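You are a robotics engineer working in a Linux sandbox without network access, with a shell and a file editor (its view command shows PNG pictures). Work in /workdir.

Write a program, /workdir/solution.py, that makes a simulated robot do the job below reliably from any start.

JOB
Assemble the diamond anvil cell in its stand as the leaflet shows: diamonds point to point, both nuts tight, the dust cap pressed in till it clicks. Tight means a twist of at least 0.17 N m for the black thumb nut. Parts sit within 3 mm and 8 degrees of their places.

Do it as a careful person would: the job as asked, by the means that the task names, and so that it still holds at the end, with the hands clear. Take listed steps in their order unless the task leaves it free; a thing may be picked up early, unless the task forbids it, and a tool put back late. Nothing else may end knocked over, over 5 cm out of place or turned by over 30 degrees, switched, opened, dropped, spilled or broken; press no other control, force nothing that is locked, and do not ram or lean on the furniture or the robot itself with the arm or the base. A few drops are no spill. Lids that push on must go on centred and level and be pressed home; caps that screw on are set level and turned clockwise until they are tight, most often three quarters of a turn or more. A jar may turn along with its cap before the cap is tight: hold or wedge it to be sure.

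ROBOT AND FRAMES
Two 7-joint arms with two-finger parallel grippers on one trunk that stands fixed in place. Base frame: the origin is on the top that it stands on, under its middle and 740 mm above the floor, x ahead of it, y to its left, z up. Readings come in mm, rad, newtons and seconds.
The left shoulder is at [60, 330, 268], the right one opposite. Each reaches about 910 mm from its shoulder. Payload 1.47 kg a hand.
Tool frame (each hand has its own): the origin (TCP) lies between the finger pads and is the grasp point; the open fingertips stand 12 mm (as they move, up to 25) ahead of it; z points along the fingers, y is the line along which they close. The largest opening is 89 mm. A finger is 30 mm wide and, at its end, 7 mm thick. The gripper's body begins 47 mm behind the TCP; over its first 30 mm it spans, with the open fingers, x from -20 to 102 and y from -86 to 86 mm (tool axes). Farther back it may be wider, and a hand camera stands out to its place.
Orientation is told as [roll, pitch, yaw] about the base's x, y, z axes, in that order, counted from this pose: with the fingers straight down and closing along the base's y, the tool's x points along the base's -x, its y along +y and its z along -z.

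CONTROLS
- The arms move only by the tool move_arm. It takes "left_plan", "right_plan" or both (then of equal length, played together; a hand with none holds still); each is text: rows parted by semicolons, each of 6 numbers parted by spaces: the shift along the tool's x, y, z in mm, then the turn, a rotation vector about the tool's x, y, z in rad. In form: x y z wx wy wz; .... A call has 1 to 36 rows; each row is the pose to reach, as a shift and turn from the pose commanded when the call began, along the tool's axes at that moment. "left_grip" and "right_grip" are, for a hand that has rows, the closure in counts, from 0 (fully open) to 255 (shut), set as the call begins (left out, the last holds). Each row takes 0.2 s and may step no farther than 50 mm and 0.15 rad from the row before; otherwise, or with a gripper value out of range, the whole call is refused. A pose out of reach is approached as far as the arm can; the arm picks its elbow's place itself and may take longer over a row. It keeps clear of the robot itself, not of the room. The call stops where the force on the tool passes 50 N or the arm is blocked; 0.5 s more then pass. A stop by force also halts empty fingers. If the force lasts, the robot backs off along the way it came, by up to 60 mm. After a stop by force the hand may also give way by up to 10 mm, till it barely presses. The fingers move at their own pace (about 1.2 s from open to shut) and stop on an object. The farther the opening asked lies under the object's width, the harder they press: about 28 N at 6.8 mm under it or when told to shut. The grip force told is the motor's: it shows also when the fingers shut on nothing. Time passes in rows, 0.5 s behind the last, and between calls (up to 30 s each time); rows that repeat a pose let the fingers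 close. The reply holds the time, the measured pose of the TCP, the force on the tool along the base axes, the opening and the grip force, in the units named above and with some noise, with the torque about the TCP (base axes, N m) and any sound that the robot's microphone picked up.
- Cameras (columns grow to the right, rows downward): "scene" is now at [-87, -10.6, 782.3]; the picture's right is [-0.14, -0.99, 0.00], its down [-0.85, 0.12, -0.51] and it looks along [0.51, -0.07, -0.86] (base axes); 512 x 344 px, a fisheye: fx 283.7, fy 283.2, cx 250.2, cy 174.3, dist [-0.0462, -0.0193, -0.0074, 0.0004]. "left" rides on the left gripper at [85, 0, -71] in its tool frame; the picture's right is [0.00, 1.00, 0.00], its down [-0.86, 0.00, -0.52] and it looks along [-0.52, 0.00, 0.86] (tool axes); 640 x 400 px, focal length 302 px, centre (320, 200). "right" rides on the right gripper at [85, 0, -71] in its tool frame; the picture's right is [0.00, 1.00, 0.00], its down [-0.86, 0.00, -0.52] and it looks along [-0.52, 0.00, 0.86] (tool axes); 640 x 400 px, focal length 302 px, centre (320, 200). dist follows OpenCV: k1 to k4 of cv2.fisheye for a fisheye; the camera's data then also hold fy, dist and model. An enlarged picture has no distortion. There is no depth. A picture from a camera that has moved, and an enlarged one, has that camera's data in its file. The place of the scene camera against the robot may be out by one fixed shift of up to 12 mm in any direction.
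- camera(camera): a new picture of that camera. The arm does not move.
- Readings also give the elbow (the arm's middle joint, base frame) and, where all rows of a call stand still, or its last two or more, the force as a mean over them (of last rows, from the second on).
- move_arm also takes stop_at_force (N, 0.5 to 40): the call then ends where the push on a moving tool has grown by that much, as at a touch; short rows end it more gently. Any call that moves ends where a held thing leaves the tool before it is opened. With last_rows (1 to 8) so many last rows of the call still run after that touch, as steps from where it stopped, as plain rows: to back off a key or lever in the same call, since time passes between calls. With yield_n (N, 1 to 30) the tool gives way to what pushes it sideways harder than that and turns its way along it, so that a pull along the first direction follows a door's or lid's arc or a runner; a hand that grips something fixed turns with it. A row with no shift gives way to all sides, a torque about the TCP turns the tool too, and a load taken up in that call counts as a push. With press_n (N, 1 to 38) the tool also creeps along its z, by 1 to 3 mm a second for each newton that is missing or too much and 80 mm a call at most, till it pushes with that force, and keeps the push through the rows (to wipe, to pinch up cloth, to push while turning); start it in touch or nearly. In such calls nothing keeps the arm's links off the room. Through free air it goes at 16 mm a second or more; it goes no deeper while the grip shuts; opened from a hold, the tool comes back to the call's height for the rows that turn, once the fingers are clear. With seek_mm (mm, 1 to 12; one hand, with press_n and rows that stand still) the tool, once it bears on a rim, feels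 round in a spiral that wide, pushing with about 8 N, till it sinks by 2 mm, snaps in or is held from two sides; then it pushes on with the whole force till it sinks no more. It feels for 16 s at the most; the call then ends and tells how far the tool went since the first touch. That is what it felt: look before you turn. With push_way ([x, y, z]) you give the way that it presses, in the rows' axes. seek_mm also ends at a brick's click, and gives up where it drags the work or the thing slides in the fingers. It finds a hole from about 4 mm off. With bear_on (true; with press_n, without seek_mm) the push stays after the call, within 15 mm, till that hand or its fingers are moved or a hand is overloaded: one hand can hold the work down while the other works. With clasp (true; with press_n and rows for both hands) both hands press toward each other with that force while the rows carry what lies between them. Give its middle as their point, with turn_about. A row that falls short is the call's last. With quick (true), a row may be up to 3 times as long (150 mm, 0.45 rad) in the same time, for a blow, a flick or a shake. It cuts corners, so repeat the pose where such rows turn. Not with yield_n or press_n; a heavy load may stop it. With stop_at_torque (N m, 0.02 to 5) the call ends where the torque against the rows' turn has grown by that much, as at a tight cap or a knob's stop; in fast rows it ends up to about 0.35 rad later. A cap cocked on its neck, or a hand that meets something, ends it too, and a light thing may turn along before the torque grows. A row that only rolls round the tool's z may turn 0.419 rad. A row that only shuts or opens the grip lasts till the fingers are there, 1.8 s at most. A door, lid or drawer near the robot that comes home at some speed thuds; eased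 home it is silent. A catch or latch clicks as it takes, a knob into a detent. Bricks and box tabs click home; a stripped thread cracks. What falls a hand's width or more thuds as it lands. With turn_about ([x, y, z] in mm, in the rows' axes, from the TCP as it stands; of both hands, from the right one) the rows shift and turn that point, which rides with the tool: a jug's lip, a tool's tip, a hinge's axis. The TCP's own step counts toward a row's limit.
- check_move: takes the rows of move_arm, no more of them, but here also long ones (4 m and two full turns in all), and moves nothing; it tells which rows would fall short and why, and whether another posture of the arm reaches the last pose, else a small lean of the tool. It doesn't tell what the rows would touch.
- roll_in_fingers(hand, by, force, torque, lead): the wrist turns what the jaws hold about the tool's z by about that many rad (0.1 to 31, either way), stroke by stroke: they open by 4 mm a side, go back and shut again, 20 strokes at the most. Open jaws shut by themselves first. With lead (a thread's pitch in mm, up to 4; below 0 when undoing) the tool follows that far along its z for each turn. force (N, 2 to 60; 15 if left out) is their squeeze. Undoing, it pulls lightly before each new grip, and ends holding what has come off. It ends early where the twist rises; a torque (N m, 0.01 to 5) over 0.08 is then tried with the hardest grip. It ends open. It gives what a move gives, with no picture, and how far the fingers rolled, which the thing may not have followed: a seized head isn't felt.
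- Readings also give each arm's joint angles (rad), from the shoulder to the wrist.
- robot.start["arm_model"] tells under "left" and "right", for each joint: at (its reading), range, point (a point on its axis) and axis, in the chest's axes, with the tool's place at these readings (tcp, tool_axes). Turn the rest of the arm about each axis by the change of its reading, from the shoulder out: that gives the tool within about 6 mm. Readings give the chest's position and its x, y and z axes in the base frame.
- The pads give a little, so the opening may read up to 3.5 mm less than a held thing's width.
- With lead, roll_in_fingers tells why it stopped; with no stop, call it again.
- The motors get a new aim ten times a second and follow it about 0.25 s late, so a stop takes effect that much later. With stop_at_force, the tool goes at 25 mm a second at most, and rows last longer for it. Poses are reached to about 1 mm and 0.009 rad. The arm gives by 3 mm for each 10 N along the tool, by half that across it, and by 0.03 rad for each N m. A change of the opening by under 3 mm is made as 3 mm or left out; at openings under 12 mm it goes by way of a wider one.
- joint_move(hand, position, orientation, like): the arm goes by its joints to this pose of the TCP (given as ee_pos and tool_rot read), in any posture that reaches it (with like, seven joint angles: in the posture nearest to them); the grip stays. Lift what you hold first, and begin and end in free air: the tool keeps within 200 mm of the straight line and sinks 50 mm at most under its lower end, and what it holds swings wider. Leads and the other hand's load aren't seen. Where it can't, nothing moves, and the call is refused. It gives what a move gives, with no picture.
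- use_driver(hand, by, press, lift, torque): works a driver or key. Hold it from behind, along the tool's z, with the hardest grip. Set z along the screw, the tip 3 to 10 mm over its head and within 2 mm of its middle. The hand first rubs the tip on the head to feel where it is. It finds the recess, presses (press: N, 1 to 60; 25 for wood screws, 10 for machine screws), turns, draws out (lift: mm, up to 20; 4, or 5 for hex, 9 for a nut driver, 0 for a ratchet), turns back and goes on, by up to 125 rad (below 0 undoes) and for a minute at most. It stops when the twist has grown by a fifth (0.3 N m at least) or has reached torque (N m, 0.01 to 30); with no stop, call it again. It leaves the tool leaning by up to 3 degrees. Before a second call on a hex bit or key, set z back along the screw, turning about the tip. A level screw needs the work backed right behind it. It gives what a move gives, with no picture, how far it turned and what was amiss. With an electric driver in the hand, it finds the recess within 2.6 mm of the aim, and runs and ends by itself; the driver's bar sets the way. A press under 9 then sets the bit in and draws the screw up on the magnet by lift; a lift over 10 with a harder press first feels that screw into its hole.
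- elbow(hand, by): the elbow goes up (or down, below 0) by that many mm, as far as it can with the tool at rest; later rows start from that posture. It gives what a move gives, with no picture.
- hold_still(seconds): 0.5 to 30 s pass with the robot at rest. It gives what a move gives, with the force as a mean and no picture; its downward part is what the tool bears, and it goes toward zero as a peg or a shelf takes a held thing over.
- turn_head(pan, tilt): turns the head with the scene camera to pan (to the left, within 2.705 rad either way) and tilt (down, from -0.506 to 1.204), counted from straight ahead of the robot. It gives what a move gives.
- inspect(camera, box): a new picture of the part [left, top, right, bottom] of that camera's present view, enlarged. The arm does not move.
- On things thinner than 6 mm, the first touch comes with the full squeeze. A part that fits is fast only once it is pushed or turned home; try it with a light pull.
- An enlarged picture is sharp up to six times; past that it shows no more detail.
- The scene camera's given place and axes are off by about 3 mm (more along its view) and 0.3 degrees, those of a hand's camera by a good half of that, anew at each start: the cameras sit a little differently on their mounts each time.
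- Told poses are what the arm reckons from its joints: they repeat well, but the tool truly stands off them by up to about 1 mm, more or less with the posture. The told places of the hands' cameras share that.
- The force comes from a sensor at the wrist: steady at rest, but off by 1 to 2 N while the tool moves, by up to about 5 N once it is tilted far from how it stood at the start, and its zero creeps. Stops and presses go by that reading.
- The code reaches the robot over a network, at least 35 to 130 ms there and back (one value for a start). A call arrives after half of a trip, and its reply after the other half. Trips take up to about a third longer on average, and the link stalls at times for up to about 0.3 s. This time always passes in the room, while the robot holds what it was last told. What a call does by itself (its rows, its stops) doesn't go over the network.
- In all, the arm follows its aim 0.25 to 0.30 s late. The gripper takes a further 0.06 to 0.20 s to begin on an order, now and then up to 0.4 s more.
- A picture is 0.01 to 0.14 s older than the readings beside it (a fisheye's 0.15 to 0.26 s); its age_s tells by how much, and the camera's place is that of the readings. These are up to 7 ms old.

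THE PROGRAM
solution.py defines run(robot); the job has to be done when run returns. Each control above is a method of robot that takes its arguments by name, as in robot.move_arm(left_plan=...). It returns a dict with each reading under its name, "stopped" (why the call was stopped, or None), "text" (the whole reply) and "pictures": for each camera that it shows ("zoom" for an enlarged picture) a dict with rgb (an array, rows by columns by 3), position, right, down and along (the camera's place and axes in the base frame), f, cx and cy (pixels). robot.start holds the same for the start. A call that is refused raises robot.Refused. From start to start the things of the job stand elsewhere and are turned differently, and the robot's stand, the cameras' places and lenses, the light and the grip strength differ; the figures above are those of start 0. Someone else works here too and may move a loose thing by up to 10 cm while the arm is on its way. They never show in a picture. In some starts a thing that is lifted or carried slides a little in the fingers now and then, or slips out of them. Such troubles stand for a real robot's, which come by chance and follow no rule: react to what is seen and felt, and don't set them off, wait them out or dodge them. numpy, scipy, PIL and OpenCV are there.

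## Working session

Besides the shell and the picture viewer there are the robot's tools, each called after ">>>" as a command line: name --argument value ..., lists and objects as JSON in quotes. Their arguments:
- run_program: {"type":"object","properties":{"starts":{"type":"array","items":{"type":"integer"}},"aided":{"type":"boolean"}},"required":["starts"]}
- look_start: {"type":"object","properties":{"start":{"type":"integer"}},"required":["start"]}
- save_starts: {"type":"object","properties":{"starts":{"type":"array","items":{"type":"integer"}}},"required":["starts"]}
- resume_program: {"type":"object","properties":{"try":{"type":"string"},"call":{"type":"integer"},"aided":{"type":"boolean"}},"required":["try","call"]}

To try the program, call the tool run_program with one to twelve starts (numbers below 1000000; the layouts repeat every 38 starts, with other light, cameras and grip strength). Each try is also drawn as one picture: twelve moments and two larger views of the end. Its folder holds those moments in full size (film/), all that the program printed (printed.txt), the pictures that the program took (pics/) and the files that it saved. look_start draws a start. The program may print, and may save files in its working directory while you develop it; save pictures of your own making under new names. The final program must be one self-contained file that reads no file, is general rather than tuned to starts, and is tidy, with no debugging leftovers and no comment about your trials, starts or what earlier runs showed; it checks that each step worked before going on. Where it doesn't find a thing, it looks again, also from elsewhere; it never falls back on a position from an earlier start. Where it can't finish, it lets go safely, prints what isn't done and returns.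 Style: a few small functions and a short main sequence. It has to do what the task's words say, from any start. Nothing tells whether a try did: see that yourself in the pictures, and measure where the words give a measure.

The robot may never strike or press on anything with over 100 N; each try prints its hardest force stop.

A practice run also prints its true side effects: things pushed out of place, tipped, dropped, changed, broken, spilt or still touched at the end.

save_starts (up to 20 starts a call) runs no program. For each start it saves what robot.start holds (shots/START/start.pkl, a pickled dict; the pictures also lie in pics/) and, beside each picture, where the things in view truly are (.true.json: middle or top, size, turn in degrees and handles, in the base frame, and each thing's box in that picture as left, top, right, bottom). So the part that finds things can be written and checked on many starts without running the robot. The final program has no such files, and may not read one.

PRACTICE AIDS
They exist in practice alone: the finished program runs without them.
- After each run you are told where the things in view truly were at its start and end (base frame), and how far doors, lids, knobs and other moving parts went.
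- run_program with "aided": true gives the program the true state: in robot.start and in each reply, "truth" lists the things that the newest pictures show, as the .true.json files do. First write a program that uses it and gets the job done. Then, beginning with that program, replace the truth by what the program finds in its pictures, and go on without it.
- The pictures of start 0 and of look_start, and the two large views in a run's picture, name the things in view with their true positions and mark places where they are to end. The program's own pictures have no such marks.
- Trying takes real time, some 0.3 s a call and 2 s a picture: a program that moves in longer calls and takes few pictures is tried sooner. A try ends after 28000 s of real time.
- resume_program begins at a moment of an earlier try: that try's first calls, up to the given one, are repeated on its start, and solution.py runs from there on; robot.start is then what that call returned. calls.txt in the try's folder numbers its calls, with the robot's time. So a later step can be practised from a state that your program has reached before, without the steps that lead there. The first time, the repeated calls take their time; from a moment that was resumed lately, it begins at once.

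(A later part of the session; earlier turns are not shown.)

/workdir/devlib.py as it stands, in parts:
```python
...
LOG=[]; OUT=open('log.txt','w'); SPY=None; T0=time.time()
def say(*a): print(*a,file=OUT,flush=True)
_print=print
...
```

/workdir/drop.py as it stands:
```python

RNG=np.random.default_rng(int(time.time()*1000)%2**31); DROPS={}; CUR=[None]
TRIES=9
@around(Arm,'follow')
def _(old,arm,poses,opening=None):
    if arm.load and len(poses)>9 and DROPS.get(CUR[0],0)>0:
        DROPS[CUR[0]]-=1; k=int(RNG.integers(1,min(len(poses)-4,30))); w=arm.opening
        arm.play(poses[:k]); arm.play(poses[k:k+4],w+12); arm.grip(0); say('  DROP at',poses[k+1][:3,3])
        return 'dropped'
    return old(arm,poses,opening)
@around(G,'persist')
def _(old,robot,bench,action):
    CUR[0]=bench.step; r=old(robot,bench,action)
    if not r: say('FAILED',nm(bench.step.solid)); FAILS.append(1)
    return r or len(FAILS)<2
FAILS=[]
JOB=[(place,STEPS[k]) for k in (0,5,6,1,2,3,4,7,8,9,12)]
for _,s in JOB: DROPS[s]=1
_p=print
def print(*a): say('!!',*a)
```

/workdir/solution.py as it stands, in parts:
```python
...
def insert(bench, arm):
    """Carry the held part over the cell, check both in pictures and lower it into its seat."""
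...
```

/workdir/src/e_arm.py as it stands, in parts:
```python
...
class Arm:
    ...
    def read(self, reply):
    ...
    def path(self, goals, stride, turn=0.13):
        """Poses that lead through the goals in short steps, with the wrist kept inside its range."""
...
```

```bash
cd /workdir && sed -i 's/^def say(\*a): print(\*a,file=OUT,flush=True)/import builtins\ndef say(*a): builtins.print(*a,file=OUT,flush=True)/' devlib.py && ./mk.sh devlib.py drop.py && mkdir -p /tmp/sm && cd /tmp/sm && python3 -c "
import sys; sys.path.insert(0,'/workdir')
import solution as s
s.print('hello'); s.say('x'); print(open('log.txt').read())
"; cd /workdir; cat src/a_head.py src/e_arm.py
```

```text
!! hello
x

"""Assemble the diamond anvil cell in its loading stand, in the leaflet's order.

Every thing is found by fitting a model of its edges to pictures from the hand cameras.
Lengths are in mm, angles in rad; a pose is a 4 x 4 matrix in the base frame.
"""
import copy
from collections import namedtuple
from functools import lru_cache
from itertools import islice, product

import cv2
import numpy as np
from scipy import ndimage
from scipy.spatial.transform import Rotation

PI = np.pi
UP = np.array([0.0, 0.0, 1.0])
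SIDES, CORNERS = (1, -1), ((1, 1), (1, -1), (-1, 1), (-1, -1))
inv, norm = np.linalg.inv, np.linalg.norm


class Trouble(Exception):
    """A step did not work out as planned."""


# ---------------------------------------------------------------- geometry

def pose(at=(0, 0, 0), turn=(0, 0, 0)):
    """The pose with this origin and this rotation vector."""
    T = np.eye(4)
    T[:3, :3] = Rotation.from_rotvec(turn).as_matrix()
    T[:3, 3] = at
    return T


def spin(angle):
    return pose(turn=(0, 0, angle))


def shifted(T, by):
    return pose(by) @ T


def moved_to(T, at):
    return shifted(T, np.asarray(at) - T[:3, 3])


def along(T, by):
    return T @ pose((0, 0, by))


def apply(T, points):
    return np.asarray(points) @ T[:3, :3].T + T[:3, 3]


def rotvec(T):
    return Rotation.from_matrix(T[:3, :3]).as_rotvec()


def unit(v):
    return v / np.maximum(np.linalg.norm(v, axis=-1, keepdims=True), 1e-9)


def wrap(angle, period=2 * PI):
    return (angle + period / 2) % period - period / 2


def heading(v):
    return np.arctan2(v[1], v[0])


def tilt(T):
    return np.arccos(np.clip(T[2, 2], -1, 1))


def apart(a, b):
    """Level distance between two points."""
    return np.hypot(a[0] - b[0], a[1] - b[1])


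def between(A, B):
    """How far two poses are apart, with a turn counted as the way that it moves a point 150 mm off."""
    return norm((A - B)[:3, 3]) + 150 * norm(rotvec(inv(A) @ B))


def leaning(angle, toward):
    """The rotation that leans the z axis by an angle toward a heading."""
    return pose(turn=angle * np.array([-np.sin(toward), np.cos(toward), 0]))


def leanings(angles, spacing):
    """Rotations that spread the z axis evenly over the cones of these angles."""
    return [leaning(a, h) for a in angles
            for h in np.linspace(0, 2 * PI, max(1, round(2 * PI * np.sin(a) / spacing)), endpoint=False)]


def grid(centre, half, cell):
    """Points on the level plane through centre; rows run along x, columns along y."""
    n = round(half / cell)
    return np.moveaxis(np.mgrid[-n:n + 1, -n:n + 1, :1][..., 0], 0, -1) * cell + centre


def disc(radius):
    return (np.hypot(*np.mgrid[-radius:radius + 1, -radius:radius + 1]) < radius + 0.5).astype(np.uint8)


def peaks(values, points, count, spacing):
    """The highest values on a grid of points, with their points, some way apart."""
    found = []
    for _ in range(count):
        at = np.unravel_index(values.argmax(), values.shape)
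        found.append((values[at], points[at]))
        values = np.where(norm((points - points[at])[..., :2], axis=-1) < spacing, -np.inf, values)
    return found


FLIP = pose(turn=(0, PI, 0))



# ---------------------------------------------------------------- the arms

LENS = np.array([85.0, 0, -71])
WIDE_OPEN = 88.7
UPPER_ARM, FOREARM, FOREARM_CRANK, HAND_LENGTH, WRIST_OFFSET = 297.7, 351.2, 0.2225, 247, 76
TRUNK_SLANT = (-0.17, 0)
Posture = namedtuple("Posture", "wrist elbow bend easy_yaw")


def tool(at, yaw, pitch=0):
    """A pose of the tool with its fingers down; a positive pitch swings the camera's side up."""
    return pose(at) @ spin(yaw) @ pose(turn=(0, pitch, 0)) @ FLIP


def viewpoint(point, distance, yaw, slant, pitch=0):
    """The tool's pose from which its camera sees a point at a slant from the fingers' direction."""
    T = tool((0, 0, 0), yaw, pitch)
    return moved_to(T, point - apply(T, LENS + distance * np.array([-np.sin(slant), 0, np.cos(slant)])))


def lean_and_yaw(T):
    """A tool's rotation as a turn about the vertical, followed by a lean (a level rotation vector)."""
    upright = T @ FLIP
    lean = leaning(tilt(upright), heading(upright[:3, 2]))
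    return rotvec(lean), heading((inv(lean) @ upright)[:3, 0])


def tip(opening):
    """How far the fingertips stand ahead of the TCP."""
    return np.interp(opening, (0, 12, 26, 33, 47, 61, 75, 89), (24.6, 25.5, 25.5, 24.9, 23.5, 21.2, 17.3, 12.5))


def fingers(opening):
    """Blocks in the tool's frame: two fingertips, two fingers, then their links."""
    return [(0, s * (opening + thick) / 2, wide / 2, thick / 2, tip(opening) - back, tip(opening) - front)
            for wide, thick, front, back in ((30, 7, 0, 12), (30, 13, 11, 42), (32, 26, 42, 62), (38, 40, 62, 90))
            for s in SIDES]


class Arm:
    def __init__(self, robot, name):
        self.robot, self.name = robot, name
        self.side = 1 if name == "left" else -1
        self.shoulder = np.array([60, 330 * self.side, 268])
        self.mount, self.white, self.load, self.heard_click = np.eye(4), None, None, False
        self.read(robot.start)
        self.lens = View(robot.start["pictures"][name], self)
        self.lens.told = inv(self.pose) @ self.lens.told

    def read(self, reply):
        self.reply = reply
        turn = Rotation.from_euler("xyz", reply[self.name + "_tool_rot"]).as_rotvec()
        self.aim = self.pose = pose(reply[self.name + "_ee_pos"], turn) @ FLIP
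        self.opening = reply[self.name + "_gripper_width"]
        self.winding = self.side * reply[self.name + "_joint angles"][6]
        self.load = self.load if self.opening > 3 else None
        self.heard_click |= "snap" in (reply.get("heard") or "")
        return reply

    @property
    def held(self):
        """What the hand holds, in the base frame: one thing or none."""
        return [Thing(self.load.solid, self.pose @ self.load.pose)] if self.load else []

    @property
    def stride(self):
        return 20 if self.load else 40

    def outward(self, point):
        """The yaw that turns the camera's side away from the shoulder, with the hand over this point."""
        return heading(point - self.shoulder) + PI

    def posture(self, T):
        """The arm with its elbow at the highest: also the wrist's bend, and the yaw in the middle of its range."""
        back = self.shoulder - along(T, -HAND_LENGTH)[:3, 3]
        for _ in range(4):
            aside = unit(back - back @ T[:3, 2] * T[:3, 2])
            wrist = along(T, -HAND_LENGTH)[:3, 3] + WRIST_OFFSET * aside
            span, inward = norm(self.shoulder - wrist), unit(self.shoulder - wrist)
            rise = np.arccos(min(1, (span ** 2 + FOREARM ** 2 - UPPER_ARM ** 2) / (2 * span * FOREARM)))
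            to_elbow, back = (np.cos(a) * inward + np.sin(a) * unit(UP - inward[2] * inward) for a in (rise, rise + FOREARM_CRANK))
        easy_yaw = heading(apply(pose(turn=-lean_and_yaw(T)[0]), -aside)) + PI
        return Posture(wrist, wrist + FOREARM * to_elbow, np.arctan2(back @ aside, -back @ T[:3, 2]), easy_yaw)

    def rows(self, poses):
        rows, last = [], np.zeros(3)
        for T in poses:
            step = inv(self.aim) @ T
            last = min((rotvec(step) + 2 * PI * k * unit(rotvec(step)) for k in (0, 1, -1)), key=lambda v: norm(v - last))
            rows.append(" ".join(f"{v:.4f}" for v in (*step[:3, 3], *last)))
        return {self.name + "_plan": "; ".join(rows)}

    def play(self, poses, opening=None, **options):
        """One call of move_arm. The aim is kept by reckoning, since the pose that is read jitters about it."""
        if opening is not None:
            options[self.name + "_grip"] = round(255 * (1 - min(opening / WIDE_OPEN, 1)))
        trust = max(0.3, 1 - 60 / (60 + norm(poses[-1][:3, 3] - self.aim[:3, 3])))
        reply = self.read(self.robot.move_arm(**self.rows(poses), **options))
        off = inv(poses[-1]) @ self.pose
        if not reply["stopped"] and "press_n" not in options and norm(off[:3, 3]) < 2.5 and norm(rotvec(off)) < 0.03:
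            self.aim = poses[-1] @ pose(trust * off[:3, 3], trust * rotvec(off))
        return reply

    def path(self, goals, stride, turn=0.13):
        """Poses that lead through the goals in short steps, with the wrist kept inside its range."""
        (lean, yaw), at, poses = lean_and_yaw(self.aim), self.aim[:3, 3], []
        yaw += 2 * PI * round((self.winding + self.posture(self.aim).easy_yaw - yaw) / (2 * PI))
        for goal in goals:
            (new_lean, new_yaw), to = lean_and_yaw(goal), goal[:3, 3]
            new_yaw += 2 * PI * round((self.posture(goal).easy_yaw - new_yaw) / (2 * PI))
            n = int(max(norm(to - at) / stride, np.hypot(norm(new_lean - lean), new_yaw - yaw) / turn) + 0.999)
            poses += [pose(at + k * (to - at), lean + k * (new_lean - lean)) @ spin(yaw + k * (new_yaw - yaw)) @ FLIP
                      for k in np.arange(1, n + 1) / n]
            at, lean, yaw = to, new_lean, new_yaw
        return poses or [self.aim]

    def margins(self, T):
        """How far a pose is from the ends of the joints and from the trunk: 0 at a limit, 1 well inside it."""
        wrist, elbow, bend, easy_yaw = self.posture(T)
        from_trunk = min(apart(p, np.multiply(TRUNK_SLANT, p[2])) for p in np.linspace(elbow, wrist, 5))
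        return np.array([(3 - abs(wrap(lean_and_yaw(T)[1] - easy_yaw))) / 0.3, (bend - 0.2) / 0.25, (from_trunk - 125) / 50,
                         (apart(wrist, self.shoulder) - 115) / 40, (640 - norm(wrist - self.shoulder)) / 40])

    def strain(self, T):
        """A cost for leaning the hand and for nearing the arm's limits."""
        margins = self.margins(T)
        return (PI - tilt(T)) ** 2 - 0.03 * margins[0] + 5 * np.maximum(1 - margins, 0).sum() if margins.min() > 0 else np.inf

    def can(self, *goals):
        """Whether the arm gets through these poses with its elbow up."""
        poses = self.path(goals, 40)
        if min(self.margins(T).min() for T in poses) < min(0, self.margins(self.aim).min()) - 0.1:
            return False
        self.raise_elbow()
        return "fall short" not in self.robot.check_move(**self.rows(poses[::-1 - len(poses) // 36][::-1]))["text"]

    def sag(self):
        return self.posture(self.pose).elbow[2] - self.reply[self.name + "_elbow"][2]

    def raise_elbow(self):
        if self.sag() > 12:
            self.reply = self.robot.elbow(hand=self.name, by=300)

    def follow(self, poses, opening=None):
        """Play poses, a few at a time while the hand leans. Tells what hindered the arm, if anything did."""
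        size = 36 if all(T[2, 2] < -0.85 for T in poses) else 6
        for batch in [poses[first:first + size] for first in range(0, len(poses), size)]:
            self.raise_elbow()
            if self.play(batch, opening)["stopped"]:
                return self.reply["stopped"]
            if between(self.pose, batch[-1]) > 10 or self.sag() > 150:
                return "fell short"

    def go(self, *goals, stride=None, opening=None):
        """Move through free air. Where the arm does not get through, it comes back the way it went."""
        poses = [self.aim, *self.path(goals, stride or self.stride)]
        hindrance = self.follow(poses[1:] + poses[-1:] * 2, opening)
        if hindrance == "fell short":
            reached = np.argmin([between(self.pose, T) for T in poses])
            self.follow(self.path(poses[reached::-1], 45, 0.14))
        if hindrance:
            raise Trouble(f"the {self.name} arm {hindrance}")

    def feel(self, goal, force, stride=4):
        """Go toward a pose till something pushes back. Tells whether something did."""
        stop = self.play(self.path([goal], stride, 0.05)[:36], stop_at_force=force)["stopped"]
        if stop and ("left the tool" in stop or "blocked" in stop):
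            raise Trouble(f"the {self.name} arm {stop}")
        return bool(stop)

    def grip(self, opening):
        self.play([self.aim], opening)

    def view(self, centre=None, half=None):
        """A picture from the hand's camera: the whole, or an enlarged part that spans half to each side of a point."""
        if centre is None:
            picture = self.robot.camera(camera=self.name)["pictures"][self.name]
        else:
            ball = apply(inv(self.pose), centre) + half * np.r_[np.eye(3), -np.eye(3)] @ self.lens.camera[:3, :3].T
            pixels = np.clip(self.lens.project(ball), 0, self.lens.rgb.shape[1::-1])
            box = [int(v) for v in (*pixels.min(0), *pixels.max(0))]
            picture = self.robot.inspect(camera=self.name, box=box)["pictures"]["zoom"]
        return View(picture, self).without([Thing(Solid(blocks=fingers(self.opening)[:6]), self.pose)], 0)
```

```bash
cd /workdir && cat src/f_ground.py src/g_bench.py src/h_survey.py
```

```text
# ---------------------------------------------------------------- room for the hand

TOUCH = 30


def skin(blocks, spacing):
    """Points on the faces of blocks."""
    points = []
    for x, y, dx, dy, foot, top in blocks:
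        spans = (x - dx, x + dx), (y - dy, y + dy), (foot, top)
        p = np.stack(np.meshgrid(*[np.linspace(a, b, int((b - a) / spacing) + 2) for a, b in spans]), -1)
        points.append(p[~ndimage.binary_erosion(np.ones(p.shape[:3]))])
    return np.concatenate(points)


@lru_cache(None)
def hand_points(opening):
    """Points on the fingers, and points on the rest of the gripper, its camera and the wrist."""
    blocks = fingers(opening) + [(8, 0, 28, 52, -125, -47), (72, 0, 38, 18, -100, -47)]
    wrist = [circle(0, 0, z, 38 if z > -150 else 50)[:, 0] for z in range(-80, -320, -14)]
    return skin(blocks[:4], 3.5), np.concatenate([skin(blocks[4:], 12), *wrist])


class Ground:
    """The heights of some things on a map with cells of 1 mm, also grown sideways by a few margins."""
    CORNER, SIZE = np.array([-250, -850]), np.array([1100, 1600])

    def __init__(self, things):
        heights = np.zeros(self.SIZE, np.float32)
        for piece in sorted([p for thing in things for p in thing.pieces()], key=lambda p: p[:, 2].max()):
            cv2.fillConvexPoly(heights, cv2.convexHull(np.int32(self.cells(piece)[::-1]).T), piece[:, 2].max())
        self.maps = {margin: cv2.dilate(heights, disc(margin)) for margin in (0, 1, 3, 5, 14)}

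    def cells(self, points):
        return tuple(np.clip((points[..., k] - self.CORNER[k] + 0.5).astype(int), 0, self.SIZE[k] - 1) for k in (0, 1))

    def height(self, points, margin=0):
        return self.maps[margin][self.cells(points)]

    def gap(self, points, margin):
        return (points[..., 2] - self.height(points, margin)).min()

    def crowding(self, T, opening):
        """A cost: 0 where the hand has plenty of room, about TOUCH where it might graze something."""
        tips, rest = (apply(T, points) for points in hand_points(round(opening)))
        if self.gap(tips, 0) < -12 or self.gap(rest, 3) < 0:
            return np.inf
        wishes = (tips, 1, 1, 2, TOUCH), (tips, 3, 2, 2, 1.5), (rest, 5, 4, 10, TOUCH), (rest, 14, 15, 10, 1.5)
        return sum(weight * np.tanh(max(0, wish - self.gap(points, margin)) / scale)
                   for points, margin, wish, scale, weight in wishes)

    def free_spots(self, near, room):
        """Level places with about this much room round them, and their costs."""
        points = grid((290, -80, 0), 330, 2)
        points[..., 2] = heights = self.height(points)
        level = (self.height(points, 3) == heights) & ((heights == 0) | (abs(heights - 8) < 0.1))
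        cost = np.maximum(room - 2 * ndimage.distance_transform_edt(level), 0) ** 2 / 60
        cost += norm(points - near, axis=-1) / 300 + TOUCH * (abs(points[..., :2] - (280, -90)) > (130, 230)).any(-1)
        return [(-value, point) for value, point in peaks(-cost, points, 8, 70)]

    def drape(self, views, picture):
        """A grid of points just over the ground, and the mean there of a picture that is made from each view."""
        points = grid((280, -110, 0), 420, 2)
        points[..., 2] = ndimage.grey_opening(self.height(points), 11) + 7
        total = sum(view.covers(points) * view.sample(view.project(points), np.float32(picture(view))) for view in views)
        mean = total / (sum(view.covers(points) for view in views) + 1) / (1 + ((points[..., 0] - 280) / 280) ** 6)
        return points, ndimage.gaussian_filter(mean, 2)


# ---------------------------------------------------------------- the bench

PARKED = {"left": tool((330, 330, 280), PI), "right": tool((330, -500, 320), PI)}
LOOKOUTS = {"left": [tool((400, 110, 300), PI, 0.2), tool((290, 60, 300), PI), tool((260, 10, 300), PI / 2)],
            "right": [tool((420, -260, 300), PI, 0.2), tool((290, -240, 300), PI), tool((260, -170, 300), -PI / 2)]}
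SMALL_PART, TALLEST_PART, TALLEST_THING = 24, 96, 320
Option = namedtuple("Option", "cost arm pose detail")


def alike(A, B):
    return norm(A[:3, 3] - B[:3, 3]) < 40 and A[:3, 2] @ B[:3, 2] > 0.97 and A[:3, 0] @ B[:3, 0] > 0.8


class Bench:
    """Both arms, and what is known about the things in front of them."""

    def __init__(self, robot):
        self.arms = [Arm(robot, name) for name in ("left", "right")]
        self.unparked, self.surveys, self.lost = set(self.arms), 0, True
        self.boards, self.scenery, self.loose, self.done = [], [], [], []
        self.stand = self.ground = self.step = None
        self.first_views, self.failed_grasps, self.examined = [], [], []

    @property
    def seat(self):
        return self.stand @ self.step.pose

    @property
    def cell(self):
        return [Thing(STAND, self.stand)] + [Thing(step.solid, self.stand @ step.pose) for step in self.done]

    def remap(self):
        self.ground = Ground(self.boards + self.scenery + self.cell + self.loose)

    def add(self, part=None):
        self.loose += [part] if part else []
        self.remap()

    def use(self, arm):
        """Park every arm but this one."""
        for other in [a for a in self.arms if a in self.unparked and a is not arm]:
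            other.go(*self.route(other, PARKED[other.name]))
        self.unparked = {arm}

    def clearances(self, arm, poses):
        """The least heights of the tool at these poses. A part is carried low, so that it cannot fall far."""
        points = np.concatenate([*hand_points(round(arm.opening)), *(arm.load.pieces() if arm.load else hand_points(20))])
        swept = np.array([apply(T, points) - T[2, 3] * UP for T in poses])
        heights, unknown = self.ground.height(swept, 14), SMALL_PART if arm.load and not self.lost else TALLEST_PART
        return (np.maximum(heights * (heights < TALLEST_THING), unknown) - swept[..., 2]).max(1) + 14

    def route(self, arm, goal):
        """Up, out from between the arms' bases, across and down to a goal, over everything on the way."""
        def way_out(T):
            T = shifted(T, max(0, 125 - apart(T[:3, 3], arm.shoulder)) * unit((T[:3, 3] - arm.shoulder) * (1, 1, 0)))
            return T, shifted(T, (max(0, 260 - T[0, 3]) * (between(arm.aim, goal) > 150), 0, 0))

        if self.ground is None:
            return [goal]
        poses = [way_out(arm.aim)[0], *arm.path([way_out(arm.aim)[1], *way_out(goal)[::-1]], arm.stride)]
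        levels = ndimage.maximum_filter1d(self.clearances(arm, poses), 3)
        levels = np.minimum(np.maximum.accumulate(levels), np.maximum.accumulate(levels[::-1])[::-1])
        levels = levels if arm.load else np.maximum(levels, [T[2, 3] for T in poses])
        return [moved_to(T, (*T[:2, 3], level)) for T, level in zip(poses, levels)] + [goal]

    def travel(self, arm, goal, opening=None):
        self.use(arm)
        arm.go(*self.route(arm, goal), opening=opening)

    def options(self, arms, T, opening, cost=0, detail=None):
        """What it costs each of these arms to take a pose."""
        cost += self.ground.crowding(T, opening) if T[2, 2] < -0.19 else np.inf
        return [Option(cost + arm.strain(T) + 10 * (arm is not arms[0]), arm, T, detail) for arm in arms if cost < np.inf]

    def choose(self, options, limit=1.7 * TOUCH):
        """The cheapest option that its arm can reach."""
        missed = []
        for option in sorted((o for o in options if o.cost < limit), key=lambda o: o.cost):
            if len(missed) < 60 and not any(o.arm is option.arm and alike(o.pose, option.pose) for o in missed):
                self.use(option.arm)
                if option.arm.can(*self.route(option.arm, shifted(option.pose, 30 * UP)), option.pose):
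                    return option
                missed.append(option)
        raise Trouble("there is no room for the hand")

    def nearest_arms(self, point):
        return sorted(self.arms, key=lambda arm: apart(arm.shoulder, point) - 60 * (arm in self.unparked))

    def viewpoints(self, arms, point, earlier):
        """Options for a free sight of a point, at a good angle to an earlier view."""
        for arm, swing, (slant, pitch), distance in product(arms, np.arange(-2.4, 2.5, 0.4),
                                                            ((0.5, 0), (0.3, -0.3), (0.25, -0.5)), (240, 300)):
            T = viewpoint(point, distance, arm.outward(point) + swing + 0.2 * np.sin(self.surveys), slant, pitch)
            sight = unit(apply(T, LENS) - point)
            hidden = self.ground.gap(point + np.outer(np.arange(14, 200, 2), sight), 1) < 0
            angles = [np.arccos(min(1, sight @ unit(view.camera[:3, 3] - point))) for view in earlier]
            cost = 3 * hidden - pitch + distance / 60 + 6 * sum(abs(a - 0.72) for a in angles) + 10 * (arm is not arms[0])
            yield from self.options([arm], T, WIDE_OPEN, cost + 0.4 * abs(abs(swing) - 0.8))

    def look(self, point, half):
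        """Two enlarged views of a point, from different sides."""
        views, arms = [], self.nearest_arms(point)
        for _ in range(2):
            option = self.choose(self.viewpoints(arms, point, views))
            self.travel(option.arm, option.pose, WIDE_OPEN)
            views.append(option.arm.view(point, half))
            views[-1].blockers = [thing for thing in self.boards + self.cell + self.loose if apart(thing.at, point) < 150]
        return views

    def look_round(self):
        """Views of the whole bench, each time from somewhat other places."""
        views, phase = [], 2.4 * self.surveys
        change = pose((25 * np.cos(phase) - 25, 50 * np.sin(phase), 0), (0, 0, 0.4 * np.sin(2 * phase)))
        self.surveys += 1
        for arm in self.arms:
            for T in LOOKOUTS[arm.name]:
                self.travel(arm, T @ change, WIDE_OPEN)
                views.append(arm.view())
        return views


# ---------------------------------------------------------------- finding things

def find_stand(bench, views):
    match = find_level(STAND, [view.without(bench.boards, 0) for view in views], (290, -60), 230, PI / 2)
    if match.share < 0.5:
        raise Trouble("the stand is not in sight")
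    turned_round = bench.stand is not None and match.pose[:3, 0] @ bench.stand[:3, 0] < 0
    bench.stand = match.pose @ spin(PI * turned_round)


def calibrate(bench, arm):
    centre, views = bench.stand[:3, 3] + 25 * UP, []
    for swing, distance, slant in ((-2.6, 210, 0.3), (-1.75, 320, 0.55), (-0.9, 210, 0.5), (0, 320, 0.25),
                                   (0.9, 210, 0.3), (1.75, 320, 0.55), (2.6, 210, 0.5)):
        bench.travel(arm, viewpoint(centre, distance, arm.outward(centre) + swing, slant))
        views.append(arm.view(centre, 62))
    bench.stand = fit_mount(arm, views, bench.stand)


def find_furniture(bench, views):
    """The two boards, and the things round the bench that the hands must keep off."""
    found = bench.cell

    def add(solid, centre, reach, swing):
        match = find_level(solid, [view.without(found, 0) for view in views], centre[:2], reach, swing)
        found.append(Thing(solid, match.pose))
        return [found[-1]] if match.share > 0.35 else []

    boards = add(ANVIL_BOARD, (300, -270), 150, 0.3) + add(PLATEN_BOARD, (300, 100), 160, 0.4)
    if len(boards) < 2:
        raise Trouble("the boards are not in sight")
    basket = add(BASKET, apply(boards[0].pose, (170, 610, 0)), 70, 0.4)
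    leaflet = [Thing(LEAFLET, rim.pose) for rim in add(LEAFLET_RIM, apply(boards[0].pose, (175, 230, 0)), 70, 0.3)]
    bench.boards, bench.scenery = boards, [*basket, *leaflet, Thing(CART, boards[0].pose), Thing(ROBOT, pose())]


def table_colour(bench, views):
    plans = [view.without(bench.boards + bench.scenery + bench.cell).plan(np.array([250, -50, 0.0]), 160, 4) for view in views]
    return np.median(np.concatenate([colours[seen] for colours, seen in plans]), 0)


def follow_stand(bench, views):
    """Bring the stand's pose up to date, by its guides or by the uppermost platen in it."""
    mark = ([Thing(GUIDES, pose())] + [step for step in bench.done if step.solid in PLATENS])[-1]
    guess = shifted(bench.stand, -bench.stand[2, 3] * UP) @ mark.pose
    match = best(fit(mark.solid, views, guess, slack, (5, 5, 0.02, 1e-5, 1e-5, 0.1)) for slack in (1, 3))
    if match.share < 0.5:
        raise Trouble("the stand is not where it was")
    bench.stand = match.pose @ inv(mark.pose)
    bench.remap()


def examine(bench, solids, point, expected=None):
    """Look closely for a part of one of these kinds that is not known yet."""
    half, reach = (28, 9) if KINDS[solids[0]].colours else (62, 15)
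    views = bench.look(point, half)
    rises = (0, 26) if solids[0] is PIN and expected is None else (0,)
    matches = [find_part(solid, views, point + rise * UP, reach) for solid in solids for rise in rises]
    if expected is not None:
        matches.append(fit(solids[0], views, expected, 1))
    match = best(m for m in matches if convincing(m, views))
    if match and not any(t.solid is match.solid and norm(t.at - match.pose[:3, 3]) < 6 for t in bench.loose + bench.cell):
        return Thing(match.solid, match.pose)


def blobs(bench, views, colours):
    """Small patches of these colours, plainest first."""
    points, share = bench.ground.drape(views, lambda view: blots(view, bench.boards + bench.cell, colours)
                                       * (0.4 + 0.6 * view.without(bench.scenery).clear))
    ring = ndimage.percentile_filter(share, 80, footprint=disc(11) - np.pad(disc(10), 1))
    return [point for value, point in peaks(ndimage.gaussian_filter(share - 0.9 * ring, 2), points, 12, 20) if value > 0.08]


def strays(bench, views, size):
    """Patches of about this size whose edges were not there at first, then ones that the ground does not explain."""
    known = bench.loose + bench.cell[1:] + bench.scenery
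    (points, now), (_, before) = (bench.ground.drape([view.without(known, 1) for view in seen], texture)
                                  for seen in (views, bench.first_views))
    steps = ndimage.morphological_gradient(bench.ground.height(points), 7) > 0
    for usual, count in (before, 3), (steps * 1.0, 6):
        odd = ndimage.gaussian_filter(np.maximum(now - ndimage.grey_dilation(usual, 3), 0), size / 8)
        yield [point for value, point in peaks(odd, points, count, 20 + size / 2) if value > 2.4 / size]


def hunches(bench, views, solid):
    """Points at which a part may lie, likeliest first."""
    new, odd = strays(bench, views, 24 if KINDS[solid].colours else 60)
    views = [view.without(bench.loose + [t for t in bench.cell if not t.solid.blocks]) for view in views]
    if solid is PIN:
        yield from [*new, *apply(bench.boards[0].pose, [(*holder, 12) for holder in PIN_HOLDERS]), *odd]
    elif solid in PLATENS:
        hidden = bench.scenery + bench.cell
        for _ in range(6):
            views = [view.without(hidden) for view in views]
            T = search(DRILLED, views, attitudes(DRILLED), np.array([280.0, 60, 4]), 240, [-4, 0, 4], 2.5)[0]
            hidden = [Thing(DRILLED, T)]
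            yield from [T[:3, 3], *new]
    else:
        coloured = blobs(bench, views, KINDS[solid].colours)
        yield from coloured[:2] + new + coloured[2:] + odd


def take_stock(bench, views):
    """Look for every part that is still needed and whose place is not known."""
    def missing(solid):
        return sum(s.solid is solid for s in STEPS) > sum(t.solid is solid for t in bench.done + bench.loose)

    def untried(point):
        known = [part.at for part in bench.loose]
        known += [at for when, kinds, at in bench.examined if kinds == family and bench.surveys - when < 2]
        return all(norm(point - at) > 13 for at in known)

    small = CAP, ROCKER, GASKET, SPRING, NUT, ANVIL
    if bench.loose + bench.done and missing(bench.step.solid):
        bench.add(examine(bench, [bench.step.solid], bench.seat[:3, 3] + 4 * UP, bench.seat))
    for family in PLATENS, (PIN,), small:
        for solid in filter(missing, family):
            for point in islice(filter(untried, hunches(bench, views, solid)), 5):
                bench.examined.append((bench.surveys, family, point))
                bench.add(examine(bench, family, point))
                if not missing(solid):
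                    break


def survey(bench):
    empty_hands(bench)
    views = bench.look_round()
    find_stand(bench, views)
    if not bench.boards:
        for arm in reversed(bench.arms):
            calibrate(bench, arm)
        find_furniture(bench, views)
        bench.first_views = views
        for arm in bench.arms:
            arm.white = table_colour(bench, [view for view in views if view.arm is arm])
    bench.remap()
    take_stock(bench, views)
    bench.lost = False


def next_part(bench):
    """The loose part that suits the present step best, freshly seen from near by."""
    def effort(part):
        upended = 0 if part.solid in EITHER_WAY_UP else tilt(part.pose @ bench.step.pose)
        return apart(part.at, bench.seat[:3, 3]) > 60, round(upended / 0.2), apart(part.at, bench.seat[:3, 3])

    part = min((part for part in bench.loose if part.solid is bench.step.solid), key=effort, default=None)
    if part:
        bench.loose.remove(part)
        bench.remap()
        part = examine(bench, [part.solid], part.at, part.pose)
    if not part:
        raise Trouble("it is not in sight")
    return part
```

```bash
cd /workdir && cat src/i_hands.py src/j_main.py src/c_models.py
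```

```text
# ---------------------------------------------------------------- handling

SPARE = 6
DETOUR = 9
PITCHES = np.radians(np.arange(-90, 181, 15))
Hold = namedtuple("Hold", "pose width cost")


def spins(solid):
    """The turns about its own axis that leave a part as it was."""
    return [spin(a) for a in np.linspace(0, 2 * PI, 2 if solid in PLATENS else 24, endpoint=False)]


def holds(solid, pitches):
    """Ways to have a part between the fingers: the tool's pose when the part stands upright at the origin."""
    kind, (low, high) = KINDS[solid], KINDS[solid].band
    axis, end = np.outer(np.arange(low + 0.25, high, 0.5), UP), tip(kind.width)
    for pitch, across, deep in product(pitches, (0, 5, -5, 9, -9, 12, -12), (-1, 0, 1, 2, 3.5, 5)):
        T = tool((0, 0, max(high - 5, (low + high) / 2)), 0, pitch) @ pose((across, 0, deep - end))
        x, _, z = apply(inv(T), axis).T
        grip = 0.5 * np.clip(np.minimum(15 - abs(x), end - z) / 3, 0, 1).sum() + 1.5
        if grip > 3.5 and (solid is not STUDDED or pitch == across == 0 and grip < kind.bite + 0.1):
            yield Hold(T, kind.width, 0.5 * max(0, kind.bite - grip) + 0.02 * deep + 0.05 * abs(across))
    if solid is STUDDED:
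        yield from [Hold(tool((STUD_X, 0, 72), s * PI / 2), 5.8, 3) for s in SIDES]
    if len(pitches) > 1 and solid not in PLATENS:
        z = solid.pieces[0][:, 2]
        for across, deep in product((0, 6, -6, 11, -11), (-3, -1, 1, 3)):
            T = tool((0, 0, (z.min() + z.max()) / 2), 0, PI / 2) @ spin(PI / 2) @ pose((across, 0, deep - end))
            yield Hold(T, np.ptp(z), 4 - deep + 0.05 * abs(across))


def seatings(bench, arms, hold):
    """Options for putting a part that is held in this way into its seat."""
    solid, seat = bench.step.solid, moved_to(bench.stand, bench.seat[:3, 3])
    askew, aside = PI - tilt(hold.pose), norm(inv(hold.pose)[:2, 3])
    if abs(hold.pose[2, 1]) > 0.2 or solid is NUT and (askew > 0.06 or aside > 1.6):
        return []
    return [option for turn in spins(solid)
            for option in bench.options(arms, seat @ turn @ hold.pose, hold.width + SPARE, 6 * askew, turn)]


def restings(solid, hold):
    """Ways to set a held part down at the origin: the tool's poses, with a cost for how far from upright it will lie."""
    for pitch in np.radians(np.arange(-45, 76, 5)):
        T = tool((0, 0, 0), 0, pitch)
        part = Thing(solid, T @ inv(hold.pose))
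        quarters = round(tilt(part.pose) / (PI / 2))
        askew = abs(tilt(part.pose) - quarters * PI / 2)
        quarters %= 2 if solid in EITHER_WAY_UP else 4
        wobble = askew / (0.33 if quarters else KINDS[solid].steady + 1e-6)
        if wobble < 1 and (quarters or solid is not PIN):
            yield 2 * DETOUR * quarters + 3 * wobble ** 2, shifted(T, (*-part.at[:2], -part.points()[:, 2].min()))


def grasps(bench, part, pitches):
    """Options for picking a part up, each with its hold and whether it can go straight to its seat from there."""
    arms, bare = bench.nearest_arms(part.at), Ground([])
    T = part.pose @ moved_to(bench.step.pose, (0, 0, 0))
    if part.solid not in PLATENS:
        lean = min((0, PI / 2, PI), key=lambda level: abs(level - tilt(T)))
        T = pose(part.at) @ spin(heading(T[:3, 2])) @ pose(turn=(0, lean if abs(lean - tilt(T)) < 0.09 else tilt(T), 0))
    frames = [T @ end @ turn for turn in spins(part.solid) for end in [pose(), FLIP][:1 + (part.solid in EITHER_WAY_UP)]]
    for hold in holds(part.solid, pitches):
        options = [option for frame in frames if frame[2, 2] > -0.1 or part.solid not in EITHER_WAY_UP
                   for option in bench.options(arms, frame @ hold.pose, hold.width + SPARE, hold.cost)]
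        if not any(option.cost < 2 * TOUCH for option in options):
            continue
        direct = min([option.cost for option in seatings(bench, arms[:1], hold)], default=np.inf)
        detour = DETOUR + min([cost + bare.crowding(T, hold.width) for cost, T in restings(part.solid, hold)], default=np.inf)
        for option in options:
            blame = 6 * sum(alike(option.pose, T) for T in bench.failed_grasps)
            yield option._replace(cost=option.cost + min(direct, detour) + blame, detail=(hold, direct < detour))


def let_go(bench, arm, rise=20):
    """Open the fingers a little and draw them up. What they held lies loose from then on."""
    arm.grip(arm.opening + SPARE)
    bench.add(*arm.held)
    arm.load = None
    arm.go(shifted(arm.aim, rise * UP), stride=8)


def take_hold(bench, part):
    """Close a hand on a part. Gives its arm, and whether the part can go straight to its seat in this hold."""
    try:
        _, arm, T, (hold, direct) = bench.choose(grasps(bench, part, [0]), 3)
    except Trouble:
        _, arm, T, (hold, direct) = bench.choose(grasps(bench, part, PITCHES))
    bench.failed_grasps.append(T)
    way_in = unit(UP - T[2, 1] * T[:3, 1])
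    bench.travel(arm, shifted(T, max(30, part.points()[:, 2].max() + 40 - T[2, 3]) * way_in), hold.width + SPARE)
    if arm.feel(T, 5) and norm(arm.pose[:3, 3] - T[:3, 3]) > 2.5:
        raise Trouble("the fingers met something on the way down")
    arm.grip(0)
    if abs(arm.opening - hold.width) > 2.5:
        let_go(bench, arm)
        raise Trouble("the fingers did not close on it")
    held = inv(arm.pose) @ T @ inv(hold.pose) @ moved_to(bench.step.pose, (0, 0, 0))
    arm.load = Thing(part.solid, shifted(held, (0, -(inv(arm.pose) @ T)[1, 3], 0)))
    bench.failed_grasps.pop()
    return arm, direct


def pick_up(bench, part):
    """Take hold of a part and lift it, but not with the cell hanging on it."""
    arm, direct = take_hold(bench, part)
    start, in_cell = arm.aim, apart(part.at, bench.stand[:3, 3]) < 45
    if arm.feel(shifted(start, 25 * UP), (8 if part.solid in PLATENS else 4) if in_cell else 40):
        arm.feel(start, 8)
        let_go(bench, arm)
        raise Trouble("it is stuck")
    return arm, direct


def check_hold(bench, arm):
    """See how the part really sits between the fingers."""
    solid, expected = arm.load.solid, arm.pose @ arm.load.pose
    views = [arm.view(expected[:3, 3], 60 if solid in PLATENS else 40 if solid is PIN else 22)]
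    matches = [fit(solid, views, shifted(expected, -slide * UP), 0.7, (0.5, 0.5, 1, 0.01, 0.01, 0.01)) for slide in range(10)]
    match = max([*matches, sharpen(solid, views, expected, 0.32, 6)],
                key=lambda m: m.score - norm((m.pose - expected)[:3, 3]) - 60 * tilt(inv(expected) @ m.pose))
    if not convincing(match, views):
        raise Trouble("it has moved in the fingers")
    arm.load.pose = inv(arm.pose) @ match.pose


def present_hold(bench, arm):
    return Hold(moved_to(bench.step.pose, (0, 0, 0)) @ inv(arm.load.pose), arm.opening, 0)


def landings(bench, arm):
    """Options for setting the held part down on a free spot. One that stays on its side must be easy to right from there."""
    hold, solid = present_hold(bench, arm), arm.load.solid
    spots = bench.ground.free_spots(arm.pose[:3, 3], 70 if solid in (*PLATENS, PIN) else 42)
    for (cost, T), (way, spot), turn in product(restings(solid, hold), spots, spins(None)):
        for option in bench.options([arm], shifted(turn @ T, spot), hold.width + SPARE, cost + way):
            lying = option.pose @ inv(hold.pose)
            righting = bench.options([arm], tool(lying[:3, 3] + 32 * UP, heading(lying[:3, 2]) + PI, -0.3), 30)
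            later = min([2 * DETOUR, *(o.cost for o in righting)]) if abs(lying[2, 2]) < 0.5 else 0
            yield option._replace(cost=option.cost + later)


def set_down(bench, arm):
    """Put the held part down, as nearly upright as can be."""
    T = bench.choose(landings(bench, arm), np.inf).pose
    bench.travel(arm, shifted(T, (TALLEST_PART if bench.lost else 30) * UP))
    arm.feel(shifted(T, 5 * UP), 4) or arm.feel(shifted(T, -8 * UP), 3, 1.2)


def empty_hands(bench):
    for arm in bench.arms:
        if arm.load:
            arm.grip(0)
        if arm.load:
            set_down(bench, arm)
            let_go(bench, arm)


def lower(arm, height):
    """Bring the held part down till the tool is at this height; where it lands on a rim, feel round for the hole."""
    for _ in range(3):
        if not arm.feel(moved_to(arm.aim, (*arm.aim[:2, 3], height - 7)), 4, 2):
            raise Trouble("it met nothing in its seat")
        if arm.pose[2, 3] < height + 1.5:
            return
        arm.play([arm.aim] * 3, press_n=8, seek_mm=3, push_way=list(-arm.aim[2, :3]))
    raise Trouble("it does not go into its seat")


def insert(bench, arm):
    """Carry the held part over the cell, check both in pictures and lower it into its seat."""
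    solid, centre = arm.load.solid, bench.stand[:3, 3] + 40 * UP
    _, _, T, turn = bench.choose(seatings(bench, [arm], present_hold(bench, arm)))
    T = viewpoint(centre, 180, lean_and_yaw(T)[1], 0.26)
    bench.travel(arm, shifted(T, max(0, *bench.clearances(arm, [T]) - T[2, 3]) * UP))
    check_hold(bench, arm)
    view = arm.view(centre, 65).without(arm.held)
    view.blockers = bench.cell
    follow_stand(bench, [view])
    T = bench.choose([o for o in seatings(bench, [arm], present_hold(bench, arm)) if np.allclose(o.detail, turn)]).pose
    bench.travel(arm, shifted(T, (KINDS[solid].run + 10) * UP))
    lower(arm, T[2, 3] + PROUD.get(solid, 0))


# ---------------------------------------------------------------- the job

THREAD_PITCH, NUT_TWIST, CAP_PUSH = 1, 0.25, 38
TRIES = 12


def in_its_seat(bench, part):
    """Whether a part stands squarely in its seat; a nut or the cap may still stand proud."""
    off = inv(bench.seat) @ part.pose
    upright = abs(off[2, 2]) if part.solid in EITHER_WAY_UP else off[2, 2]
    square = part.solid not in PLATENS or abs(off[1, 0]) < 0.06
    return square and upright > np.cos(0.1) and norm(off[:2, 3]) < 2.3 and -2.3 < off[2, 3] < PROUD.get(part.solid, 0) + 2.3


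def screw(arm, travel):
    """Turn the nut between the fingers down by so many mm at the most. Tells whether it got tight."""
    left = 2 * PI * travel / THREAD_PITCH
    while left > 0.5:
        reply = arm.read(arm.robot.roll_in_fingers(hand=arm.name, by=min(left, 31), lead=THREAD_PITCH, torque=NUT_TWIST))
        arm.load = None
        if reply["stopped"]:
            return "torque asked for" in reply["stopped"]
        left -= max(reply["fingers rolled"], 1)
    return False


def place(bench):
    """Look at the present step's part: tick it off if it sits in its place, else bring it nearer to that."""
    part = next_part(bench)
    if not in_its_seat(bench, part) and norm(part.at - bench.seat[:3, 3]) < 15:
        follow_stand(bench, bench.look(bench.stand[:3, 3] + 40 * UP, 65))
    seated, proud = in_its_seat(bench, part), part.at[2] - bench.seat[2, 3]
    if seated and (part.solid is not NUT or proud < 1.8):
        bench.done.append(bench.step)
        bench.remap()
        return True
    arm, direct = (take_hold if seated else pick_up)(bench, part)
    if not seated:
        (insert if direct else set_down)(bench, arm)
    if direct and part.solid is NUT:
        screw(arm, (proud if seated else PROUD[NUT]) - 0.4)
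        bench.add(Thing(NUT, bench.seat))
    let_go(bench, arm)
    return False


def tighten(bench):
    """Tighten a nut. Both are run down first, since one alone would rock the platen on the diamonds."""
    follow_stand(bench, bench.look(bench.stand[:3, 3] + 70 * UP, 60))
    arm, square = take_hold(bench, Thing(NUT, bench.seat))
    tight = square and screw(arm, 2.5)
    arm.load = None
    let_go(bench, arm)
    return tight


def press_home(bench):
    """Press on the cap with shut fingers. Tells whether it has clicked."""
    follow_stand(bench, bench.look(bench.stand[:3, 3] + 70 * UP, 60))
    top = bench.seat[:3, 3] + (9.3 + tip(0)) * UP
    _, arm, T, _ = bench.choose([option for turn in spins(CAP)
                                 for option in bench.options(bench.nearest_arms(top), moved_to(turn @ FLIP, top), 0)])
    bench.travel(arm, shifted(T, 20 * UP), 0)
    if not arm.feel(shifted(T, -5 * UP), 3, 2) or arm.pose[2, 3] > top[2] + 5:
        raise Trouble("the fingers did not come down on it")
    arm.play([arm.aim] * 16, press_n=CAP_PUSH)
    if not arm.heard_click:
        arm.play([along(arm.aim, 2)] * 4)
    arm.play(arm.path([along(arm.aim, -40)], 8, 0.1))
    return any(arm.heard_click for arm in bench.arms)


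JOB = [*[(place, step) for step in STEPS[:-1]], *[(tighten, step) for step in STEPS[-3:-1]],
       (place, STEPS[-1]), (press_home, STEPS[-1])]


def persist(robot, bench, action):
    """Repeat an action till it tells that it is done. After any trouble, look the bench over afresh."""
    for _ in range(TRIES):
        try:
            if bench.lost:
                survey(bench)
            if action(bench):
                return True
        except (Trouble, robot.Refused) as trouble:
            print(f"{KINDS[bench.step.solid].name}: {trouble}")
            bench.lost = True
    return False


def withdraw(bench):
    empty_hands(bench)
    bench.use(None)
    return True


def run(robot):
    bench, left = Bench(robot), list(JOB)
    for action, bench.step in JOB:
        if not persist(robot, bench, action):
            break
        left.pop(0)
    bench.lost = False
    if not persist(robot, bench, withdraw):
        print("Not done: the hands are not clear")
    for action, step in left:
        print("Not done:", action.__name__.replace("_", " "), KINDS[step.solid].name)


def turned(*outline, marks=()):
    return Solid([(0, 0, outline)], marks=marks)


def post(x, y, r, top, foot=8):
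    return x, y, [(0, top), (r, top), (r, foot), (0, foot)]


def mirrored(*upper):
    """An outline whose lower half mirrors this upper half."""
    return [*upper, *[(r, -z) for r, z in upper[::-1]]]


STUD_X, PIN_XY = 34, 16.5
PIN_HOLES = [circle(s * PIN_XY, s * PIN_XY, 12, 4.3) for s in SIDES]
GUIDES = Solid([], [*[(s * 51, 0, 3, 16, 19, 25) for s in SIDES], *[(s * 35, t * 30, 7, 3, 19, 25) for s, t in CORNERS]],
               [*[line((s * 45.5, -16, 22.5), (s * 45.5, 16, 22.5)) for s in SIDES],
                *[line((s * 28, t * 24.5, 22.5), (s * 42, t * 24.5, 22.5)) for s, t in CORNERS]])
STAND = Solid([], [(0, 0, 69.5, 49.5, 0, 18), *GUIDES.blocks])
STUDDED = Solid([(s * STUD_X, 0, [(0, 76.3), (2, 76.3), (2.9, 75.3), (2.9, 12), (0, 12)]) for s in SIDES],
                [(0, 0, 45, 24, 0, 12)], [circle(0, 0, 12, 11.3), *PIN_HOLES])
DRILLED = Solid([], [(0, 0, 45, 24, 0, 12)],
                [circle(0, 0, 12, 4.85), *[circle(s * STUD_X, 0, 12, 3.65) for s in SIDES], *PIN_HOLES])
ROCKER = turned((0, 3), (8.35, 3), (8.35, 5.3), (9, 6), (11, 6), (11, -4.8), (9.8, -6), (0, -6))
ANVIL = turned(*mirrored((0, 7), (7, 7), (8, 6)), marks=[circle(0, 0, 7.05, 5.85)])
GASKET = turned(*mirrored((0, 0.1), (3.5, 0.1), (3.5, 1.9), (8.35, 1.9), (8.35, 5.8), (9.55, 7.1), (11.7, 7.1), (12, 6.6)))
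SPRING = turned(*mirrored((3.45, 3.5), (4.35, 4.5), (7.8, 4.5)), marks=[circle(0, 0, s * 1.5, 7.8) for s in SIDES])
NUT = turned((3.35, 6.4), (4.35, 7.5), (12.2, 7.5), (12.5, 7), (12.5, -2.2), (12.2, -2.7), (7, -2.7), (7, -7.5),
             (4.35, -7.5), (3.35, -6.4))
CAP = turned((0, 9.3), (7.5, 9.3), (9, 7.8), (9, -3.3), (4.7, -3.3), (4.7, -8.2), (3.7, -9.3), (0, -9.3))
PIN = turned(*mirrored((0, 30), (2.7, 30), (4, 28)))

PIN_HOLDERS, CAP_CUP = [(64, 72), (64, 24)], (-48, -72)
ANVIL_BOARD = Solid([*[post(x, y, 7.3, 22) for x, y in PIN_HOLDERS], post(*CAP_CUP, 9, 16), post(8, 24, 9, 12),
                     *[post(x, y, 2.5, 16) for x in (8, 64) for y in (-24, -72)]], [(0, 0, 100, 100, 0, 8)])
PLATEN_BOARD = Solid([], [(0, 0, 100, 65, 0, 8)])
BASKET = Solid([], [(0, 0, 150, 115, 0, 90)])
LEAFLET_RIM = Solid(marks=[line((0, -210, 0), (0, 210, 0)), *[line((0, s * 210, 0), (110, s * 210, 180)) for s in SIDES]])
LEAFLET = Solid([], [(x + 4, 0, 4, 214, 1.3 * x, 1.6 * x + 14) for x in range(0, 200, 8)])
CART = Solid([post(-88.7, -186.4, 13.5, 162, 0)], [(0, -330, 450, 150, 0, 115), (0, -165, 450, 17, 0, 1)])
ROBOT = Solid([*[post(60, s * 330, r, top, 0) for s in SIDES for r, top in ((64, 12), (46, 330))], post(0, 0, 55, 700, 0)])

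# width: between the fingers; band: the stretch of its axis that they can grip; bite: how much of that is free at its seat;
# run: how far it slides to its seat; steady: the tilt from which it drops back upright;
# score: the least that its edges score in a picture; colours: see View.tints.
Kind = namedtuple("Kind", "name width band bite run steady score colours")
GOLD, STEEL = (0.17, -0.45, 0.3), (0.02, 0.06, -0.7)
KINDS = {
    STUDDED: Kind("studded platen", 48, (0, 12), 7, 6, 0.15, 70, []),
    DRILLED: Kind("drilled platen", 48, (0, 12), 9, 31, 0.15, 70, []),
    ROCKER: Kind("brass rocker", 22, (-4.8, 6), 6, 4, 0.6, 40, [(0.26, -0.69, -0.28)]),
    ANVIL: Kind("diamond anvil", 16, (-6, 6), 6, 5, 0.5, 26, [STEEL, GOLD]),
    GASKET: Kind("copper gasket", 24, (-6.6, 6.6), 9, 7, 0.6, 45, [(0.62, -0.57, -0.52)]),
    PIN: Kind("guide pin", 8, (-28, 28), 10, 9, 0, 15, []),
    SPRING: Kind("spring stack", 15.6, (-4.5, 4.5), 6.5, 19, 0.6, 26, [(-0.19, 0.41, -1.0)]),
    NUT: Kind("thumb nut", 25, (-2.2, 7), 8, 9, 0.4, 40, [(0.04, 0.06, -1.15)]),
    CAP: Kind("dust cap", 18, (-3.3, 7.8), 7, 6, 0.18, 22, [(1.03, -0.06, -0.36)]),
}
PLATENS, EITHER_WAY_UP = (STUDDED, DRILLED), (GASKET, SPRING, PIN)
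PROUD = {NUT: 6.5, CAP: 1.4}  # how far over its seat a part stands before it is screwed or pressed home

# The leaflet's steps: each part and its seat in the stand's frame.
STEPS = [
    Thing(STUDDED, pose((0, 0, 19))),
    Thing(ROCKER, pose((0, 0, 33))),
    Thing(ANVIL, pose((0, 0, 43))),
    Thing(GASKET, pose((0, 0, 52))),
    Thing(ANVIL, pose((0, 0, 61)) @ FLIP),
    *[Thing(PIN, pose((s * PIN_XY, s * PIN_XY, 52))) for s in SIDES],
    Thing(DRILLED, pose((0, 0, 65))),
    *[Thing(SPRING, pose((s * STUD_X, 0, 81.5))) for s in SIDES],
    *[Thing(NUT, pose((s * STUD_X, 0, 93.9))) for s in SIDES],
    Thing(CAP, pose((0, 0, 80.5))),
]
```

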